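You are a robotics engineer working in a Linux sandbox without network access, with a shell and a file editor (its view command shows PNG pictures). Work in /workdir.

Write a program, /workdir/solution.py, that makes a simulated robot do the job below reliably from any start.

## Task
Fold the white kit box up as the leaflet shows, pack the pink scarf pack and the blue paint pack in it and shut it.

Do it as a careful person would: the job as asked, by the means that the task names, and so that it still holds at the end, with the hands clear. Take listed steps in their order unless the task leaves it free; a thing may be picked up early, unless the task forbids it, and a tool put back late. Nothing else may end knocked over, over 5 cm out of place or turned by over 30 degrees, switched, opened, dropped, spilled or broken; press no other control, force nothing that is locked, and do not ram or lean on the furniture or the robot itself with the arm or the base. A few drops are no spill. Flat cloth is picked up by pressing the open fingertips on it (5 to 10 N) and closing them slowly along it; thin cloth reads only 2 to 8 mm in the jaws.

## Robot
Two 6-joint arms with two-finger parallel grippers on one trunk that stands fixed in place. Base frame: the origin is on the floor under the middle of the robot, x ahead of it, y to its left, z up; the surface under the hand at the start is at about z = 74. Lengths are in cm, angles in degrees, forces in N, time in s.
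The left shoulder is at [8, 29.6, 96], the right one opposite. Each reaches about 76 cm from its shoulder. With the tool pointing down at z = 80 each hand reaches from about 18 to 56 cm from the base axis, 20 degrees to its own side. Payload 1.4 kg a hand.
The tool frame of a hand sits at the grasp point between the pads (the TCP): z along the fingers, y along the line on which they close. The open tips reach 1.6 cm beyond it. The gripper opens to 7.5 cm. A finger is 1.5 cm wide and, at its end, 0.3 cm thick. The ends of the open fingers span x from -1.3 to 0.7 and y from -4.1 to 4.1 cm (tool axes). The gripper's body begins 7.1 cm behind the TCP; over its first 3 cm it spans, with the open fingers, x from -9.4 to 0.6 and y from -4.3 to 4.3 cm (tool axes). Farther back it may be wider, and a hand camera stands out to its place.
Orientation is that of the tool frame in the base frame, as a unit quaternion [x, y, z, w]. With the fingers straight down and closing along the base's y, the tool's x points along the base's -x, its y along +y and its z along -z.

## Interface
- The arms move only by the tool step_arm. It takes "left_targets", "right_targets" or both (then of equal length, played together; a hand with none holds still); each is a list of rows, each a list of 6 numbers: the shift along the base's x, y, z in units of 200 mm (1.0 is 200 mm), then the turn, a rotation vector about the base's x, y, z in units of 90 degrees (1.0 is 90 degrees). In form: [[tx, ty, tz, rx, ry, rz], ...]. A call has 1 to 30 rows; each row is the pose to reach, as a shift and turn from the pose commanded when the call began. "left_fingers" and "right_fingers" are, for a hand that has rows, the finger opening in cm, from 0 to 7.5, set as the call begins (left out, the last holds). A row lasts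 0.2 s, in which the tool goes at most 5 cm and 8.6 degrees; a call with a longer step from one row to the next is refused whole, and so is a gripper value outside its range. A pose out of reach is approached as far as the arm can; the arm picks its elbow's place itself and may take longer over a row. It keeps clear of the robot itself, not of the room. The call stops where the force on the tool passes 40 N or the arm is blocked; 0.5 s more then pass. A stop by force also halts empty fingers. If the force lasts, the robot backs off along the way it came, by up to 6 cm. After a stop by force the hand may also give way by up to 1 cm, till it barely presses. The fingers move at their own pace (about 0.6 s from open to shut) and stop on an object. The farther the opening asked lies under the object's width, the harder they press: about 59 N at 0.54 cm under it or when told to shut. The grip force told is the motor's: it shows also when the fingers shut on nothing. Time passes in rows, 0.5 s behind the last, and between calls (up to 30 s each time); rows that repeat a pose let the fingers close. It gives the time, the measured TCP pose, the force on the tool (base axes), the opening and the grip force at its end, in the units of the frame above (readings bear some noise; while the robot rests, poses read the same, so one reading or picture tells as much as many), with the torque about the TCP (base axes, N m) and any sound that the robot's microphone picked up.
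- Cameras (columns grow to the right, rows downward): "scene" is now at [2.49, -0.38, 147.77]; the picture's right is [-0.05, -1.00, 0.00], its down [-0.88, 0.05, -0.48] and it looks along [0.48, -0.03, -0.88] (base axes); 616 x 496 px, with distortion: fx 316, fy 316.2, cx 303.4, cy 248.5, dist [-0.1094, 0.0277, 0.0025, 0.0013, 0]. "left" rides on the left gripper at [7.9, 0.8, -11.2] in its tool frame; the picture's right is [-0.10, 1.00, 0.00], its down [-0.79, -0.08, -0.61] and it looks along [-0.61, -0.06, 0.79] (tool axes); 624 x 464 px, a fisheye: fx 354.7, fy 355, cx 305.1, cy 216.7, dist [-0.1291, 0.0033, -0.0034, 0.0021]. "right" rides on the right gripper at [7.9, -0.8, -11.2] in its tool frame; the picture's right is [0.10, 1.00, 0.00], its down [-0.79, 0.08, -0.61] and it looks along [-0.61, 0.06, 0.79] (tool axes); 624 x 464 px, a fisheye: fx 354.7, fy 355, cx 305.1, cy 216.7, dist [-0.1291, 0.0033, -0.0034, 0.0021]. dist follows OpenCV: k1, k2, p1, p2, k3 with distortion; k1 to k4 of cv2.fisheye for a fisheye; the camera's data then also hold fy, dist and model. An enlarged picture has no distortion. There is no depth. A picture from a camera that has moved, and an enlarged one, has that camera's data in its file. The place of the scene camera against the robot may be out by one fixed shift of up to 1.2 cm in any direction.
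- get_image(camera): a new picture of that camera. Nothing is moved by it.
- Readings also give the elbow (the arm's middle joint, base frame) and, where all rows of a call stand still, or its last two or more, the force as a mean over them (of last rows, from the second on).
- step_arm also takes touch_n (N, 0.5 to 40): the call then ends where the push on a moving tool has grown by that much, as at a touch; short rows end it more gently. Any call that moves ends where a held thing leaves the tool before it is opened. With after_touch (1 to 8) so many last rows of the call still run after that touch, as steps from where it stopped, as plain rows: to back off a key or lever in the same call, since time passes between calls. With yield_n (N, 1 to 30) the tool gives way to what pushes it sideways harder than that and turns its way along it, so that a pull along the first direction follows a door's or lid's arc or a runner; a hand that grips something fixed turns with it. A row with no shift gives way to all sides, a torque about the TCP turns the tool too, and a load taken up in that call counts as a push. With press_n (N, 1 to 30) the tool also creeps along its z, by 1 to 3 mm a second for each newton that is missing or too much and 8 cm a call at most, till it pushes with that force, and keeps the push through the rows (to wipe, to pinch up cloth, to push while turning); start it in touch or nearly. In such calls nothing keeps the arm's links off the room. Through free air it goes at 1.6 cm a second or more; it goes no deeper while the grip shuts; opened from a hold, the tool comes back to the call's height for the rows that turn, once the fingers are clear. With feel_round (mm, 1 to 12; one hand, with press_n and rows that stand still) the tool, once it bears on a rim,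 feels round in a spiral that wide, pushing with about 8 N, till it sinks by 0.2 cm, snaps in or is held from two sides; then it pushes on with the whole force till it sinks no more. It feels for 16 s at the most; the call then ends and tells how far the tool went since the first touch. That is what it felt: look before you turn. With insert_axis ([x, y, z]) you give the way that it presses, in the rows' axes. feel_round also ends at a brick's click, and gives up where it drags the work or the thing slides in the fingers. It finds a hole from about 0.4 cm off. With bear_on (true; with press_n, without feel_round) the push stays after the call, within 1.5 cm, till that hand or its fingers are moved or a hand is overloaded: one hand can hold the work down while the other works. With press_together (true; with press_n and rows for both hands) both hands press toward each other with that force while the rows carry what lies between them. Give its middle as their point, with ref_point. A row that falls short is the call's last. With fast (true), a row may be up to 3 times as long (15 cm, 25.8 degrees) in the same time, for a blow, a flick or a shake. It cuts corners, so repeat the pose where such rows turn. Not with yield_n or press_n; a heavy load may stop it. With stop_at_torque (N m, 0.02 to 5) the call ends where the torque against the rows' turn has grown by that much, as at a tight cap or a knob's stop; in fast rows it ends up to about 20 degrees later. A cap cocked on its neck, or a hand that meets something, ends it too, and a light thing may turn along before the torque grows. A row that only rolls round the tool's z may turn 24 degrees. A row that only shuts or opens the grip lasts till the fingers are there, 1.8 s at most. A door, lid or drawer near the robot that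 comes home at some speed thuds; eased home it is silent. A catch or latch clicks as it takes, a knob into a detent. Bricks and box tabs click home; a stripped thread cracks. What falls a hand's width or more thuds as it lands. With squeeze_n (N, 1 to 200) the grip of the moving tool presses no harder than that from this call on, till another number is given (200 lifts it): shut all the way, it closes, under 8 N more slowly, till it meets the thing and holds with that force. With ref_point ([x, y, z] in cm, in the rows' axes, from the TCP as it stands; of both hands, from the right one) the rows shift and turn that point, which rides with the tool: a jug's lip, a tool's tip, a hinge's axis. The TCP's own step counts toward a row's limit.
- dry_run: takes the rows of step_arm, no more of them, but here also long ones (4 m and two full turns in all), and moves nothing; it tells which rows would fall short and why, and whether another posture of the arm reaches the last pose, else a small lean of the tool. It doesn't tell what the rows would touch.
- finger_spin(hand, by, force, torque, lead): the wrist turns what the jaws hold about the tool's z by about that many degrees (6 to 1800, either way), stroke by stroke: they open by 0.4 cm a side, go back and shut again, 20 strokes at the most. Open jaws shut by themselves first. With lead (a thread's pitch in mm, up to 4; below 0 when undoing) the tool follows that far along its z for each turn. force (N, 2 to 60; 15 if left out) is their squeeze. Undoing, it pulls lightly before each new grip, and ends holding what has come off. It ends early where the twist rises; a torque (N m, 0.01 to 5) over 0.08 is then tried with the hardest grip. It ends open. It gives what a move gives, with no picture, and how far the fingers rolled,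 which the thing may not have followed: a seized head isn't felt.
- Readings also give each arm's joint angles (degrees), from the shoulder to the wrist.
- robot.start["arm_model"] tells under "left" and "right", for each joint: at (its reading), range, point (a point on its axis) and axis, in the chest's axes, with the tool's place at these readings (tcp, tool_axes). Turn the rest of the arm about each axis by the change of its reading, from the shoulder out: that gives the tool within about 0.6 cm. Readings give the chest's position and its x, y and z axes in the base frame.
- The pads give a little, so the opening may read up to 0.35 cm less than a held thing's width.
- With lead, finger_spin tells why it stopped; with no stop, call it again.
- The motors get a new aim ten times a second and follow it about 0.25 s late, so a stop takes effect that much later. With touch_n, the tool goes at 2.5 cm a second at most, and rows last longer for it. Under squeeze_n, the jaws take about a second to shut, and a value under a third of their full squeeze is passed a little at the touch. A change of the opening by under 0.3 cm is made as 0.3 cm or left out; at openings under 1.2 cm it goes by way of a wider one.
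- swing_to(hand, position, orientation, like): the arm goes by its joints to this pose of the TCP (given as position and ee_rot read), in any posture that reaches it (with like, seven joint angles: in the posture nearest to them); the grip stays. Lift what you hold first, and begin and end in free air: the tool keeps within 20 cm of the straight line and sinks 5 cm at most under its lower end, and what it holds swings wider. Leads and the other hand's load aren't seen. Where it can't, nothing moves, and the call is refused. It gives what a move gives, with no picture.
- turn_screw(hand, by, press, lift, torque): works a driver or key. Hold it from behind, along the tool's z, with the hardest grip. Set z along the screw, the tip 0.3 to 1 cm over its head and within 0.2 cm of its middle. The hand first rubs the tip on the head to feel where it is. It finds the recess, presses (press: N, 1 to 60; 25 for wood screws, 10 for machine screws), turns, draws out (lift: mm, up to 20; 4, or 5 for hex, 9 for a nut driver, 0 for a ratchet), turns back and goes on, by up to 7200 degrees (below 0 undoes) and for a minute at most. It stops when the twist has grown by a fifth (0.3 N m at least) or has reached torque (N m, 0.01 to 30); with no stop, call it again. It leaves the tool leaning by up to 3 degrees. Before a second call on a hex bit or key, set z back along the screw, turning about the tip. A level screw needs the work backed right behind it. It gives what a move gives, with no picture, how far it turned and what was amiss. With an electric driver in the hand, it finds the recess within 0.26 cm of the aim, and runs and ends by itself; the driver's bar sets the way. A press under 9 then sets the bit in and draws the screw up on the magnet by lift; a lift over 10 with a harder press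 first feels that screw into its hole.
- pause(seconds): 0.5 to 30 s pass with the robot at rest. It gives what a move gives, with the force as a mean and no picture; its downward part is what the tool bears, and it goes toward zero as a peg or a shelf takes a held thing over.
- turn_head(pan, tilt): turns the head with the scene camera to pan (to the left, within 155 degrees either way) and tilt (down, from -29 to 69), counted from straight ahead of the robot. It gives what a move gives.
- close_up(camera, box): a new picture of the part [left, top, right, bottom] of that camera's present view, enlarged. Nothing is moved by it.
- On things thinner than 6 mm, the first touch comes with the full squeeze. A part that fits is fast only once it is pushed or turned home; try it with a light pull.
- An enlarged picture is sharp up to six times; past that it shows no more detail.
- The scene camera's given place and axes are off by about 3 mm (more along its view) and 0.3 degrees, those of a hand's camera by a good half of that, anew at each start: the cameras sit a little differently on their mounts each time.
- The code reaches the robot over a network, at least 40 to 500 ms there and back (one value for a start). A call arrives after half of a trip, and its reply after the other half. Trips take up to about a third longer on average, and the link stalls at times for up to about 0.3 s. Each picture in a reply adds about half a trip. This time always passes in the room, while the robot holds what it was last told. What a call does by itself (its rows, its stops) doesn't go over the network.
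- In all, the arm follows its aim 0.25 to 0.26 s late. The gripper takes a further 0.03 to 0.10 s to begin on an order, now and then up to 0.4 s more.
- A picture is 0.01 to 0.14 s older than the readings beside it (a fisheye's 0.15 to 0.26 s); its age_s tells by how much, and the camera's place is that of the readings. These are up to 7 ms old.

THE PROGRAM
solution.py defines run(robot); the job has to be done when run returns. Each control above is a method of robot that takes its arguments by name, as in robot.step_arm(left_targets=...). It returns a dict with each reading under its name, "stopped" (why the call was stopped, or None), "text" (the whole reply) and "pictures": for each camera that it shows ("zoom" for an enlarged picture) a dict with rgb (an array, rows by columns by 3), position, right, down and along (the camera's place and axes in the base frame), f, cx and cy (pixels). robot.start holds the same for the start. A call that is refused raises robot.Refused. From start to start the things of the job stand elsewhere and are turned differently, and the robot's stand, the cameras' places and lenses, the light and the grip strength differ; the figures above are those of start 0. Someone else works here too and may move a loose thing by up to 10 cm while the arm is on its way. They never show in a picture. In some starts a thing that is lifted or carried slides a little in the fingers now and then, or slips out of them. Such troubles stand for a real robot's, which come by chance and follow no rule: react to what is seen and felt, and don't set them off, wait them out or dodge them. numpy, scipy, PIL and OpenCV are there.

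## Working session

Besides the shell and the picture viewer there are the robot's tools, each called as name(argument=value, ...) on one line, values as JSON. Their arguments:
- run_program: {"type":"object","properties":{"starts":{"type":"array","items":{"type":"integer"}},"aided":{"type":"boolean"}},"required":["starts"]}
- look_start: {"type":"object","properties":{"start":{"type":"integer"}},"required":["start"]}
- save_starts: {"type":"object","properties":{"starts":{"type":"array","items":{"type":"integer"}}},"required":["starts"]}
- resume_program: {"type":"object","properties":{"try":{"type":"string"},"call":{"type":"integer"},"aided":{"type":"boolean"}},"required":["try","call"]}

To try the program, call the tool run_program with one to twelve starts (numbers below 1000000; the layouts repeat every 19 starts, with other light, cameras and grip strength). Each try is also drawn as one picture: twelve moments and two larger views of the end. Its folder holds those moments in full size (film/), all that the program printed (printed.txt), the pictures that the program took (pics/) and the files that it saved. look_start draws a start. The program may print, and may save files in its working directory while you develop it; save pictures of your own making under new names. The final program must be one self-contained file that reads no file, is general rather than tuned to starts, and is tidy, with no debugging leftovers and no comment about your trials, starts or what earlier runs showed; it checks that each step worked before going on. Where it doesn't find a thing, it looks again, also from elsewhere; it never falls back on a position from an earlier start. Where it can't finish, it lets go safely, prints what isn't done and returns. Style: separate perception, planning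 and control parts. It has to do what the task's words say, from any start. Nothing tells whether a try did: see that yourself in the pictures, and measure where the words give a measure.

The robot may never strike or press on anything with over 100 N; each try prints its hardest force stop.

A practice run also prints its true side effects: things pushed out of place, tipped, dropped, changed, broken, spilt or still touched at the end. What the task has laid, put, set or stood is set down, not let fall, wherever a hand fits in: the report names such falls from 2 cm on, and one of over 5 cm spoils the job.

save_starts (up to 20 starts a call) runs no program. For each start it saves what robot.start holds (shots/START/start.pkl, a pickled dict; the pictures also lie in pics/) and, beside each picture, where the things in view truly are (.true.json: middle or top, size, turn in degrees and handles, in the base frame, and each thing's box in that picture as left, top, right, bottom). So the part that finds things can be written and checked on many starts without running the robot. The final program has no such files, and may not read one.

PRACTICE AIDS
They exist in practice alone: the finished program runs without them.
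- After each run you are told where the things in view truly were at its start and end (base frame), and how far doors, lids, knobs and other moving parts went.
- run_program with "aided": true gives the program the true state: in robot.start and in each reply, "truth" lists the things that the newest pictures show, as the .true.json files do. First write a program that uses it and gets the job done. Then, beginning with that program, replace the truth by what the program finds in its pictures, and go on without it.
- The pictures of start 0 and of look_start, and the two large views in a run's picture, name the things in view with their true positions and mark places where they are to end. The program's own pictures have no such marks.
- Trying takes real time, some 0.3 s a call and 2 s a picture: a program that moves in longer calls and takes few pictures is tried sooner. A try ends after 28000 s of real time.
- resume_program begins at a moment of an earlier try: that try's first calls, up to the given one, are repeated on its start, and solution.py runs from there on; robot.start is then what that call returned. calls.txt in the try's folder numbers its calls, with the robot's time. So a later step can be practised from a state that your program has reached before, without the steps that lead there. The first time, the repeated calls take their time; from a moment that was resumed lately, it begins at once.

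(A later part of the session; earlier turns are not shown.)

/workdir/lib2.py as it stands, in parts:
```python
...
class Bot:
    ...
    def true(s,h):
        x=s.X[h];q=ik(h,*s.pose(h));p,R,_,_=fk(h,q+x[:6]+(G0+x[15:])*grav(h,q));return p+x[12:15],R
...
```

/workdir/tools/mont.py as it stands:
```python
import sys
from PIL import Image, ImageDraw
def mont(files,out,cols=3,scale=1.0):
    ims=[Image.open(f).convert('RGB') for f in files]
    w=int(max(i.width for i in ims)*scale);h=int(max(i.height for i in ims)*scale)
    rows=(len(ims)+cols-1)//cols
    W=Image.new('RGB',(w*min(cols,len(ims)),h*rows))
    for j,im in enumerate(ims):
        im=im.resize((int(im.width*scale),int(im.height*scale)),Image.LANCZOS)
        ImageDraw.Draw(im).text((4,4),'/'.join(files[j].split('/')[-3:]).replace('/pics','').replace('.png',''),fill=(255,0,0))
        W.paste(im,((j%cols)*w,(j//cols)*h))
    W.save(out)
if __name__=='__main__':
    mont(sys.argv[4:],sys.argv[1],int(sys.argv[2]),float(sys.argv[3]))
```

```bash
cd /workdir; python3 tools/mont.py /tmp/m.png 3 1 shots/{0,4,8,11,13,17}/pics/000_scene.png; cat tools/top.py; python3 - <<'E'
import json,glob
for i in range(19):
    T={}
    for f in glob.glob(f'shots/{i}/pics/*.true.json'):
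        for t in json.load(open(f))['things']: T[t['name']]=t
    print(i,*[f"{n.split()[0]}({T[n]['centre'][0]:.0f},{T[n]['centre'][1]:.0f},{T[n]['yaw']:.0f})" for n in ('white kit box','kit box leaflet','pink scarf pack','blue paint pack') if n in T],[n for n in T if 'kit box' not in n and 'pack' not in n])
E
```

```text
import json,pickle,numpy as np,cv2
from PIL import Image,ImageDraw
def project(p,P):
    d=P-np.array(p['position']);z=d@np.array(p['along']);x=d@np.array(p['right'])/z;y=d@np.array(p['down'])/z
    if p.get('model')=='radial':
        k1,k2,p1,p2,k3=p['dist'];r2=x*x+y*y;s=1+k1*r2+k2*r2*r2+k3*r2**3
        x,y=x*s+2*p1*x*y+p2*(r2+2*x*x),y*s+p1*(r2+2*y*y)+2*p2*x*y
    return x*p['f']+p['cx'],y*p.get('fy',p['f'])+p['cy']
S=3.6
W=Image.new('RGB',(5*396,4*432))
for i in range(19):
    s=pickle.load(open(f'shots/{i}/start.pkl','rb'));p=s['pictures']['scene']
    Y,X=np.meshgrid(55-np.arange(396)/S,110-np.arange(432)/S)
    x,y=project(p,np.stack([X,Y,X*0+74],-1))
    im=Image.fromarray(cv2.remap(p['rgb'],x.astype('f4'),y.astype('f4'),cv2.INTER_LINEAR))
    D=ImageDraw.Draw(im);D.text((3,3),str(i),fill=(255,0,0))
    for a in range(0,110,10):
        for b in range(-50,51,10):
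            u,v=(55-b)*S,(110-a)*S;r=2 if b==0 and a%50==0 else 0.7;D.ellipse([u-r,v-r,u+r,v+r],fill=(255,0,0))
    W.paste(im,((i%5)*396,(i//5)*432))
W.save('/tmp/a.png')
0 white(37,-6,119) pink(50,22,-4) blue(67,12,146) []
1 white(34,-2,152) kit(51,-28,-131) pink(58,13,55) blue(66,-3,-13) []
2 white(31,-15,140) kit(48,-31,-130) pink(41,10,8) blue(58,0,98) []
3 white(37,-16,117) kit(46,-44,-140) pink(47,8,-151) blue(65,6,-66) []
4 white(39,-6,109) pink(56,14,-49) blue(70,10,57) []
5 white(29,-6,153) kit(40,-42,-125) pink(48,17,-142) blue(58,6,-163) []
6 white(32,-20,111) pink(50,11,33) blue(59,4,163) []
7 white(36,-10,112) pink(52,14,13) blue(73,7,-24) []
8 white(32,0,148) pink(39,32,95) blue(50,24,-176) []
9 white(30,-9,126) kit(54,-38,-139) pink(54,-4,-121) blue(66,5,-11) []
10 white(32,-9,132) pink(60,-1,-75) blue(67,9,153) []
11 white(35,-14,130) kit(46,-39,-142) pink(57,13,72) blue(63,-2,-33) []
12 white(35,-15,145) pink(44,12,-174) blue(69,3,-53) []
13 white(43,-8,135) pink(57,15,109) blue(69,18,127) []
14 white(33,-6,134) pink(65,3,-89) blue(49,16,-66) []
15 white(33,-10,149) kit(59,-29,-128) pink(52,18,-120) blue(62,1,29) []
16 white(40,-0,141) pink(65,-2,87) blue(66,16,-165) []
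17 white(41,-11,134) pink(57,20,-134) blue(68,13,-138) []
18 white(37,-15,117) pink(48,11,59) blue(69,6,4) []
```

View /tmp/m.png

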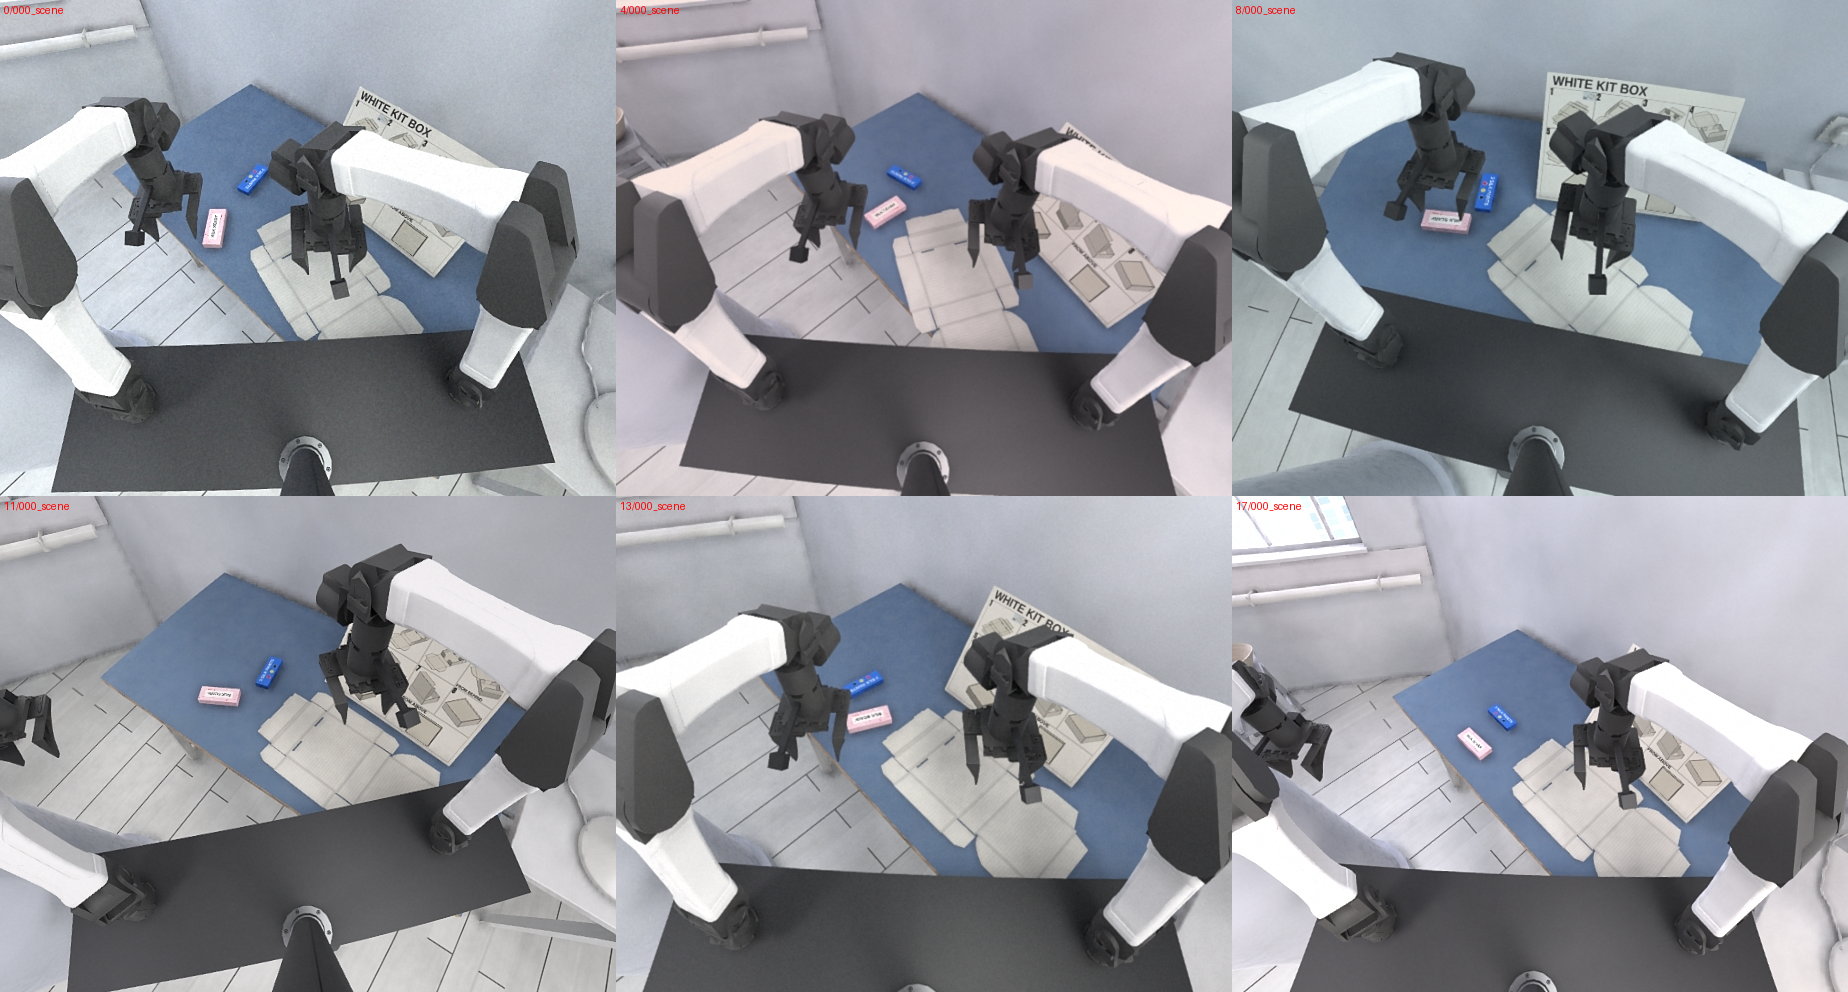

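```bash
cd /workdir; ls runs/0{24,30,34,35,36,43,45,51}_start16/pics/*zoom.png; python3 tools/mont.py /tmp/m.png 3 1 $(ls runs/0{24,30,34,35,43,51}_start16/pics/*zoom.png | head -6)
```

```text
runs/030_start16/pics/166_zoom.png
runs/034_start16/pics/254_zoom.png
runs/035_start16/pics/267_zoom.png
runs/036_start16/pics/269_zoom.png
runs/036_start16/pics/281_zoom.png
runs/043_start16/pics/284_zoom.png
runs/051_start16/pics/503_zoom.pngls: cannot access 'runs/024_start16/pics/*zoom.png': No such file or directory
ls: cannot access 'runs/045_start16/pics/*zoom.png': No such file or directory
ls: cannot access 'runs/024_start16/pics/*zoom.png': No such file or directory
```

View /tmp/m.png

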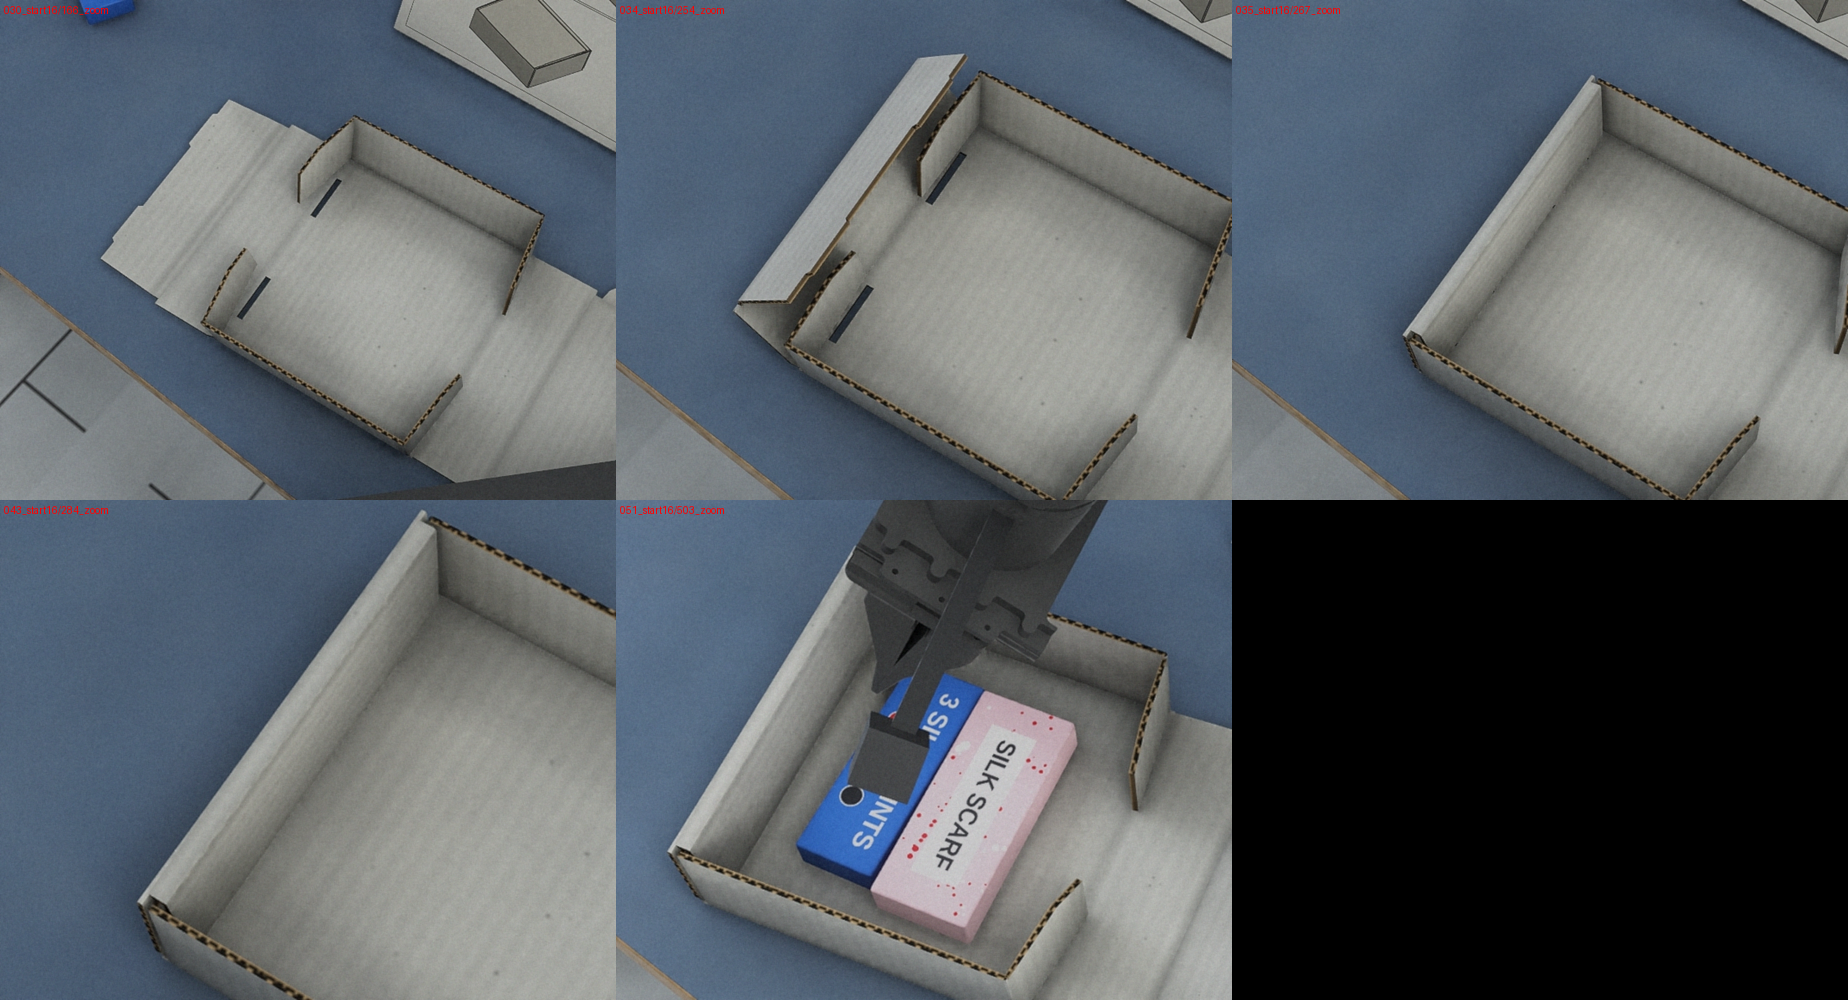

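```bash
cd /workdir; ls; cat lib2.py
```

```text
__pycache__
lib0.py
lib1.py
lib2.py
ops1.py
ops2.py
pics
runs
shots
solution.py
start0
tools
import json, pickle, time, itertools
import numpy as np
from scipy.spatial.transform import Rotation as Rot
np.set_printoptions(precision=2, suppress=True, linewidth=200)
X,Y,Z=np.eye(3)
TABLE=74.
SIGN={'left':1,'right':-1}
OTHER={'left':'right','right':'left'}
def unit(v):
    v=np.asarray(v,float); return v/np.linalg.norm(v,axis=-1,keepdims=True)
def rot(axis,deg):
    x,y,z=axis;K=np.array([[0,-z,y],[z,0,-x],[-y,x,0.]]);t=np.radians(deg)
    return np.eye(3)+np.sin(t)*K+(1-np.cos(t))*K@K
def heading(deg):
    t=np.radians(deg);return np.stack([np.cos(t),np.sin(t),0*t],-1)
def down(yaw=0.,pitch=0.,roll=0.):
    return rot(Z,yaw)@rot(X,roll)@rot(Y,-pitch)@np.diag([-1.,1,-1])
def dot(a,b): return (a*b).sum(-1)
def wrap(a): return (a+180)%360-180
WRIST=np.array([-4.4,0,-16.63])
LO=np.array([-148,-88,2,-88,2,-118.]);HI=np.array([173,118,175,88,178,118.])
def ik(h,p,R):
    sg=SIGN[h];W=p+R@WRIST-[6,30*sg,96]
    az=np.degrees(np.arctan2(W[...,1],W[...,0]));r=heading(az);n=heading(az+90);z=R[...,2];x=R[...,0]
    s=dot(z,n);d=unit(z-s[...,None]*n)
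    e3=(np.degrees(np.arctan2(d[...,2],dot(d,r)))+270)%360-270
    a=dot(W,r)-2-7.4*dot(d,r);b=W[...,2]-7.4*d[...,2];L=np.hypot(a,b)
    c=(L*L+26.4**2-25.23**2)/(2*L*26.4)
    e1=np.arctan2(b,a)+np.arccos(np.where(abs(c)>1,np.nan,c))
    e2=np.degrees(np.arctan2(b-26.4*np.sin(e1),a-26.4*np.cos(e1)))
    q2=90-np.degrees(e1);q3=103.77-q2-e2;w=np.cross(n,d)
    rho=np.degrees(np.arctan2(dot(x,np.cross(z,w)),dot(x,w)))
    return np.stack([-sg*az,q2,q3,90-q2-q3-e3,90+sg*np.degrees(np.arcsin(np.clip(s,-1,1))),-sg*rho],-1)
def fk(h,q):
    sg=SIGN[h];r=heading(-sg*q[...,0]);n=heading(90-sg*q[...,0])
    cs=lambda a:(np.cos(np.radians(a))[...,None],np.sin(np.radians(a))[...,None])
    def e(a): c,s=cs(a);return r*c+Z*s
    P0=np.array([6,30*sg,96.])+0*r;P1=P0+2*r;P2=P1+26.4*e(90-q[...,1]);P3=P2+25.23*e(103.77-q[...,1]-q[...,2])
    d=e(90-q[...,1]-q[...,2]-q[...,3]);W=P3+7.4*d;a=np.cross(d,n)
    c,s=cs(sg*(q[...,4]-90));z=d*c+n*s
    c,s=cs(-sg*q[...,5]);x=-a*c-np.cross(z,a)*s
    R=np.stack([x,np.cross(z,x),z],-1)
    return W-R@WRIST,R,np.stack([P0,P1,P2,P3,W,W],-2),np.stack([-sg*Z+0*r,n,n,n,sg*a,-sg*z],-2)
def margin(q): return np.nan_to_num(np.minimum(q-LO,HI-q).min(-1),nan=-50)
HAND=np.array([[x,y*s,z,r] for x,y,z,r in ((-1.33,2.95,-2.48,3.49),(-8.07,4.64,-6.13,2.85),(-.33,4.69,-5.47,2.64),(.15,3.85,1.25,1.43),(-4.5,3.6,-10,3.57)) for s in (1,-1)]+[[8.69,0,-12.13,2.5],[5.69,0,-11.8,2.1]])
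RADII=np.r_[HAND[:,3],4.14,4.14,5.56,3.6,3.6,3.6,4.5]
CORNERS=np.array([[-9.4,4.3,-7.1],[-9.4,-4.3,-7.1],[.6,4.3,-7.1],[.6,-4.3,-7.1],[10,2,-10.5],[10,-2,-10.5]])
def spheres(h,q):
    p,R,P,_=fk(h,q);e,w=P[...,2,:],P[...,3,:]
    hand=p[...,None,:]+HAND[:,:3]@np.swapaxes(R,-1,-2)
    return np.concatenate([hand,np.stack([P[...,4,:],(w+P[...,4,:])/2,w,.75*w+.25*e,.5*w+.5*e,.25*w+.75*e,e],-2)],-2)
def body_gap(C):
    g=np.hypot(np.maximum(C[...,0]-15.3,0),np.maximum(abs(C[...,2]-82.55)-2.8,0))
    s=np.hypot(np.hypot(C[...,0]-6.6,abs(C[...,1])-30),C[...,2]-96)-5
    return (np.minimum(g,s)-RADII).min(-1)
def arm_gap(A,B): return (np.linalg.norm(A[...,:,None,:]-B[...,None,:,:],axis=-1)-RADII[:,None]-RADII).min((-1,-2))
def ease(h,q):
    C=spheres(h,q);p,R,_,_=fk(h,q);low=np.minimum((C[...,12:,2]-RADII[12:]).min(-1),(p[...,None,2]+R[...,2,:]@CORNERS.T).min(-1))-TABLE
    return np.nan_to_num(np.minimum(margin(q),8*np.minimum(body_gap(C),low)),nan=-50)
KQ=np.array([80,80,80,10,10,10.])
def jac(h,q,at):
    p,R,P,A=fk(h,q);return np.cross(A,(p+R@at-P)/100)
def exerted(h,pose,cmd,at=(0,0,1.6)):
    q=ik(h,*pose);qc=ik(h,*cmd);w=1/np.array([.6,.9,1.1,.07,.06,.06])
    return np.linalg.lstsq(jac(h,q,at)*w[:,None],np.radians(qc-q)*KQ*w,rcond=None)[0]
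def project(p,P):
    d=np.asarray(P)-np.array(p['position']);z=d@np.array(p['along']);x=d@np.array(p['right'])/z;y=d@np.array(p['down'])/z
    if p.get('model')=='radial':
        k1,k2,p1,p2,k3=p['dist'];r2=x*x+y*y;s=1+k1*r2+k2*r2*r2+k3*r2**3
        x,y=x*s+2*p1*x*y+p2*(r2+2*x*x),y*s+p1*(r2+2*y*y)+2*p2*x*y
    elif p.get('model')=='fisheye':
        r=np.hypot(x,y)+1e-9;t=np.arctan(r);k=p['dist'];s=t*(1+k[0]*t**2+k[1]*t**4+k[2]*t**6+k[3]*t**8)/r
        x,y=x*s,y*s
    return np.stack([x*p['f']+p['cx'],y*p.get('fy',p['f'])+p['cy']],-1)
def grav(h,q):
    p,R,P,A=fk(h,q)
    pts=[(P[1]+P[2])/2,(P[2]+P[3])/2,(P[3]+P[4])/2,P[4]+R@[0,0,6]];ms=[1.5,1.,.45,.9]
    tau=np.zeros(6)
    for j in range(1,6):
        for k,(x,m) in enumerate(zip(pts,ms)):
            if k>=min(j-1,3): tau[j]+=A[j]@np.cross((x-P[j])/100,-9.81*m*Z)
    return tau
G0=np.array([0,.05,.15,.35,1.2,0])
CAL={13:{'right':[0.092, 0.243, -0.88, 0.885, 1.017, -2.671, -0.038, 0.004, 0.16, -0.128, -0.252, -0.027, 0.387, 0.316, 0.04, 0.0, -0.022, -0.028, 0.099, -0.134, 0.0],
'left':[-0.342, 0.816, -1.251, 1.21, 0.554, 1.392, -0.155, -0.054, 0.032, 0.018, -0.274, -0.007, 0.356, -0.015, 0.008, 0.0, -0.037, 0.007, 0.024, 0.089, 0.0]},
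16:{'right':[-0.213, -0.453, 0.029, 0.204, 0.883, 0.692, -0.047, -0.036, 0.096, -0.101, -0.331, 0.012, 0.159, 0.171, 0.056, 0.0, 0.014, -0.09, 0.006, -0.165, 0.0],
'left':[-0.395, -1.11, 0.004, -1.13, -0.991, 2.553, -0.179, -0.228, 0.124, 0.214, -0.111, 0.006, 0.017, 0.142, -0.051, 0.0, 0.049, 0.045, 0.011, -0.078, 0.0]}}
def mirror(half): return half+[(u,-v) for u,v in half[::-1]]
def flipv(P): return [(u,-v) for u,v in P[::-1]]
# name: parent, a point of the crease, heading in which the panel leaves it, outline on the flat blank
PANELS={'base':(None,(0,0),0,mirror([(8.15,8.65),(-8.15,8.65)])),
 'front wall':('base',(8.15,0),0,mirror([(13.26,8.73),(8.15,8.73)])),
 'wall top':('front wall',(13.26,0),0,mirror([(13.93,8.28),(13.26,8.32)])),
 'inner wall':('wall top',(13.93,0),0,mirror([(18.76,2.93),(19.06,3.12),(19.06,6.18),(18.76,6.37),(18.76,7.99),(13.93,8.28)])),
 'back wall':('base',(-8.15,0),180,mirror([(-8.15,8.6),(-13.26,8.6)])),
 'lid':('back wall',(-13.26,0),180,mirror([(-13.26,8.2),(-28.56,8.2)])),
 'lid flap':('lid',(-28.56,0),180,mirror([(-28.56,7.62),(-32.73,6.45)]))}
for side,sv,f in (('right',1,list),('left',-1,flipv)):
    PANELS[side+' side']=('base',(0,8.65*sv),90*sv,f([(7.83,8.65),(7.83,13.63),(-7.83,13.63),(-7.83,8.65)]))
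    PANELS[side+' front ear']=(side+' side',(7.82,0),0,f([(13.8,8.88),(13.8,12.45),(11.84,13.45),(7.82,13.45),(7.82,8.88)]))
    PANELS[side+' back ear']=(side+' side',(-7.82,0),180,f([(-7.82,8.9),(-7.82,13.45),(-11.6,13.45),(-13.57,12.48),(-13.57,8.9)]))
    PANELS[side+' lid wing']=('lid',(0,8.2*sv),90*sv,f([(-13.82,8.2),(-13.98,8.98),(-14.55,9.83),(-15.46,10.67),(-16.86,11.55),(-18.55,12.37),(-26.17,12.37),(-27.8,8.2)]))
def frames(angles):
    T={}
    for n,(parent,o,a,_) in PANELS.items():
        R=rot(heading(a-90),angles.get(n,0));o=np.r_[o,.125];R0,t0=T.get(parent,(np.eye(3),np.zeros(3)))
        T[n]=R0@R,R0@(o-R@o)+t0
    return T
def rim(P,step=1.):
    P=np.array(P,float);return np.concatenate([np.linspace(a,b,int(np.linalg.norm(b-a)/step)+1,endpoint=False) for a,b in zip(P,np.roll(P,-1,0))])
RIMS={n:np.c_[rim(p[3]),np.full(len(rim(p[3])),.125)] for n,p in PANELS.items()}
def box_points(angles,skip=()):
    P=np.concatenate([RIMS[n]@R.T+t for n,(R,t) in frames(angles).items() if n not in skip]);return P[P[:,2]>1.2]
def hand_gap(tip,R,width,P):
    """least distance from the hand (tip middle, orientation) to the points P"""
    if not len(P): return np.full(tip.shape[:-1],99.)
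    L=(P-tip[...,None,:])@R;x,y,s=L[...,0],abs(L[...,1]),-L[...,2]
    side=np.maximum(width/2-y,y-width/2-.3-.1*s)
    blade=np.maximum(np.maximum(x-.7,.68*(-x-.3-1.05*s)),np.maximum(side,np.maximum(-s,s-8.7)))
    body=np.maximum(np.maximum(abs(x+4.6)-6,y-5),np.maximum(8.7-s,s-22))
    camera=np.linalg.norm(L-[8.3,0,-13.6],axis=-1)-2.6
    return np.minimum(np.minimum(blade,body),camera).min(-1)
PARK={'left':(np.array([28,38,98.]),down(0,10)),'right':(np.array([28,-38,98.]),down(0,10))}
TIP=np.array([0,0,1.6])
class Bot:
    def __init__(s,robot):
        s.robot=robot; s.r=robot.start; s.log=[]; s.n=0; s.cam=None; s.T={}
        s.cmd={h:s.pose(h) for h in SIGN}
        s.note(s.r)
    def note(s,r):
        if 'scene' in r.get('pictures',{}): s.cam=r['pictures']['scene']
        for t in r.get('truth',[]) or []: s.T[t['name'].replace('white kit box ','')]=t
        s.log.append({k:v for k,v in r.items() if k!='pictures'})
        for l in r['text'].split('\n'):
            if not l.startswith(('left_','right_','clock','chest','head','left joints','right joints','stops so')) and s.n and 'pictures' not in r.get('text','')[:0] and not r.get('pictures') and len(l)>3 and not l.startswith('truth'): print('   !!',l[:120])
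        return r
    def call(s,name,**k):
        r=getattr(s.robot,name)(**k); s.n+=1; s.note(r)
        if 'left_position' in r: s.r=r
        return r
    def pose(s,h): return np.array(s.r[h+'_position'],float),Rot.from_quat(s.r[h+'_ee_rot']).as_matrix()
    def show(s,h,tag=''):
        p,R=s.pose(h);c,C=s.cmd[h]
        print(f'[{s.n}] {tag} {h} p',p,'p-cmd',p-c,*[l[:140] for l in s.r['text'].split('\n') if not l.startswith(('left_','right_','clock','chest','head','left joints','right joints'))])
    def move(s,left=None,right=None,lf=None,rf=None,step=4.,turn=8.,hold=0,**kw):
        paths={h:[s.cmd[h]]+[(np.asarray(p,float),R) for p,R in (w if isinstance(w,list) else [w])] for h,w in (('left',left),('right',right)) if w is not None}
        rows={h:[] for h in paths}
        for i in range(1,len(next(iter(paths.values())))):
            n=1
            for h,P in paths.items():
                n=max(n,int(np.ceil(np.linalg.norm(P[i][0]-P[i-1][0])/step-1e-6)),int(np.ceil(np.degrees(Rot.from_matrix(P[i][1]@P[i-1][1].T).magnitude())/turn-1e-6)))
            for h,P in paths.items():
                rv=Rot.from_matrix(P[i][1]@P[i-1][1].T).as_rotvec()
                for k in range(1,n+1):
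                    rows[h].append((P[i-1][0]+(P[i][0]-P[i-1][0])*k/n,Rot.from_rotvec(rv*k/n).as_matrix()@P[i-1][1]))
        for h in rows: rows[h]+=[rows[h][-1]]*hold
        N=len(next(iter(rows.values())));size=20 if N>30 or turn>8 or True and N>20 and max(np.degrees(Rot.from_matrix(w[1]@s.cmd[h][1].T).magnitude()) for h in rows for w in rows[h])>160 else 30
        for a in range(0,N,size):
            k=dict(kw)
            for h in rows:
                c,C=s.cmd[h]
                k[h+'_targets']=[[float(x) for x in np.r_[(p-c)/20,Rot.from_matrix(R@C.T).as_rotvec()/(np.pi/2)]] for p,R in rows[h][a:a+size]]
                f=lf if h=='left' else rf
                if f is not None: k[h+'_fingers']=float(f)
            r=s.call('step_arm',**k)
            for h in rows:
                s.cmd[h]=rows[h][a:a+size][-1]
                if r['stopped'] or 'press_n' in kw or any(x.startswith(h+' hand out') for x in r):
                    if 'press_n' not in kw: s.show(h,'STOP')
                    s.cmd[h]=s.pose(h)
            s.log[-1]['cmd']=dict(s.cmd)
            if r['stopped']: break
        return r
    def go(s,h,w,f=None,**kw): return s.move(**{h:w,h[0]+'f':f},**kw)
    def rel(s,h,d,f=None,**kw): return s.go(h,(s.cmd[h][0]+d,s.cmd[h][1]),f,**kw)
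    def q(s,h): return ik(h,*s.cmd[h])
    def travel(s,h,goal,f=None,floor=8):
        q0,q1=s.q(h),ik(h,*goal);other=spheres(OTHER[h],s.q(OTHER[h]));best=None
        n=int(np.clip(abs(q1-q0).max()/6,2,60));t=np.linspace(0,1,n+1)[1:,None];bump=np.sin(np.pi*t)
        for up,out,side in itertools.product((0,4,8,14),(0,5,10),(0,8,16)):
            p,R,_,_=fk(h,q0+(q1-q0)*t);p=p+bump*[out,side*SIGN[h],up];q=ik(h,p,R)
            v=np.minimum(np.minimum(ease(h,q),5*arm_gap(spheres(h,q),other)),10+5*((p+R@TIP)[:,2]-TABLE-floor))
            v=min(np.nan_to_num(v,nan=-50).min(),10)-.05*(up+out+side)
            if best is None or v>best[0]: best=v,list(zip(p,R))
        if best[0]<0: print('tight travel',h,round(best[0],1))
        if best[0]<-10: raise RuntimeError('no way')
        return s.go(h,best[1],f,step=4.8,turn=8.4)
    def park(s,h): s.travel(h,PARK[h])
    def pic(s,c='scene'): return s.call('get_image',camera=c)['pictures'][c]
    def zoom(s,P,half=50,cam='scene'):
        c=s.cam if cam=='scene' else s.pic(cam)
        x,y=project(c,P);H,W=c['rgb'].shape[:2]
        x=np.clip(x,half,W-half);y=np.clip(y,half*.8,H-half*.8)
        return s.call('close_up',camera=cam,box=[int(x-half),int(y-half*.8),int(x+half),int(y+half*.8)])['pictures']['zoom']
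    def head(s,pan,tilt):
        s.call('turn_head',pan=pan,tilt=tilt); return s.pic()
    def save(s): pickle.dump(s.log,open('log.pkl','wb'))
    def setup(s,key=16):
        if s.cam is None: s.pic()
        s.X={h:np.array(x) for h,x in CAL[key].items()}; s.box()
    def box(s):
        b=s.T['white kit box'];c,a=np.r_[b['centre'][:2],74.],b['yaw']-90
        ax=[(np.array(s.T[n]['axis'][:2]),o) for n,o in (('right side',0),('left side',180),('front wall',-90),('back wall',90)) if n in s.T]
        d=[(np.degrees(np.arctan2(v[1],v[0]))-o-a+180)%360-180 for v,o in ax];d=[x for x in d if abs(x)<1.1]
        s.c=c;s.a=a+(np.mean(d) if d else 0);s.M=rot(Z,s.a)
    def ang(s,n): return s.T[n]['now'] if n in s.T else 84 if 'side' in n else 0
    def angles(s): return {n:s.ang(n) for n in PANELS if n!='base'}
    def B(s,x,y,z): return s.c+s.M@[x,y,z]
    def true(s,h):
        x=s.X[h];q=ik(h,*s.pose(h));p,R,_,_=fk(h,q+x[:6]+(G0+x[15:])*grav(h,q));return p+x[12:15],R
    def aim(s,h,p,R,F=None,at=TIP):
        x=s.X[h];q=ik(h,p-x[12:15],R)
        if np.isnan(q).any(): raise RuntimeError(f'unreachable {h} {p} {R}')
        if margin(q)<-2: raise RuntimeError(f'LIMIT {h} {q}')
        J=jac(h,q,at);q=q-x[:6]-(G0+x[15:])*grav(h,q)
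        if F is not None: q=q+np.degrees(J@F/KQ)
        return fk(h,q)[:2]
    def P(s,h,pt,L,at=TIP,F=None,fat=None):
        R=s.M@L;at=np.array(at,float)
        return s.aim(h,s.B(*pt)-R@at,R,None if F is None else s.M@F,at if fat is None else np.array(fat,float))
    def Q(s,h,poses):
        R=s.M@np.array([w[1] for w in poses]);return ik(h,s.c+np.array([w[0] for w in poses],float)@s.M.T-R@TIP,R)
    def W(s,h): return s.r[h+'_gripper_width']
    def tips(s,h):
        p,R=s.true(h);w=s.W(h)/2
        return s.M.T@(p+R@[0,-w,1.6]-s.c),s.M.T@(p+R@[0,w,1.6]-s.c)
    def st(s,h,tag='',only=None):
        i,o=s.tips(h);bx=s.T['white kit box']
        sh=lambda n:''.join(w[0] for w in n.split()).upper()
        F=s.M.T@exerted(h,s.pose(h),s.cmd[h])
        f=lambda x,n=1:'('+' '.join(f'{v:.{n}f}' for v in x)+')'
        A={n:t['now'] for n,t in sorted(s.T.items()) if 'now' in t};old=getattr(s,'old',{})
        ch={n:v for n,v in A.items() if abs(v-old.get(n,0))>.9};s.old={**old,**ch}
        print(f'[{s.n}] {tag} {h[0]}',f(i)+f(o) if s.W(h)>.6 else f((i+o)/2)+f'w{s.W(h):.2f}','F',f(F,0),'box',f(s.M.T@(np.array(bx['centre'])-s.c)),f"{wrap(bx['yaw']-90-s.a):.0f}",bx['tilt'] or '',' '.join(f"{sh(n)}={v:.0f}" for n,v in ch.items()))
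def run(robot):
    b=Bot(robot)
    try: exp(b)
    finally: b.save()
```

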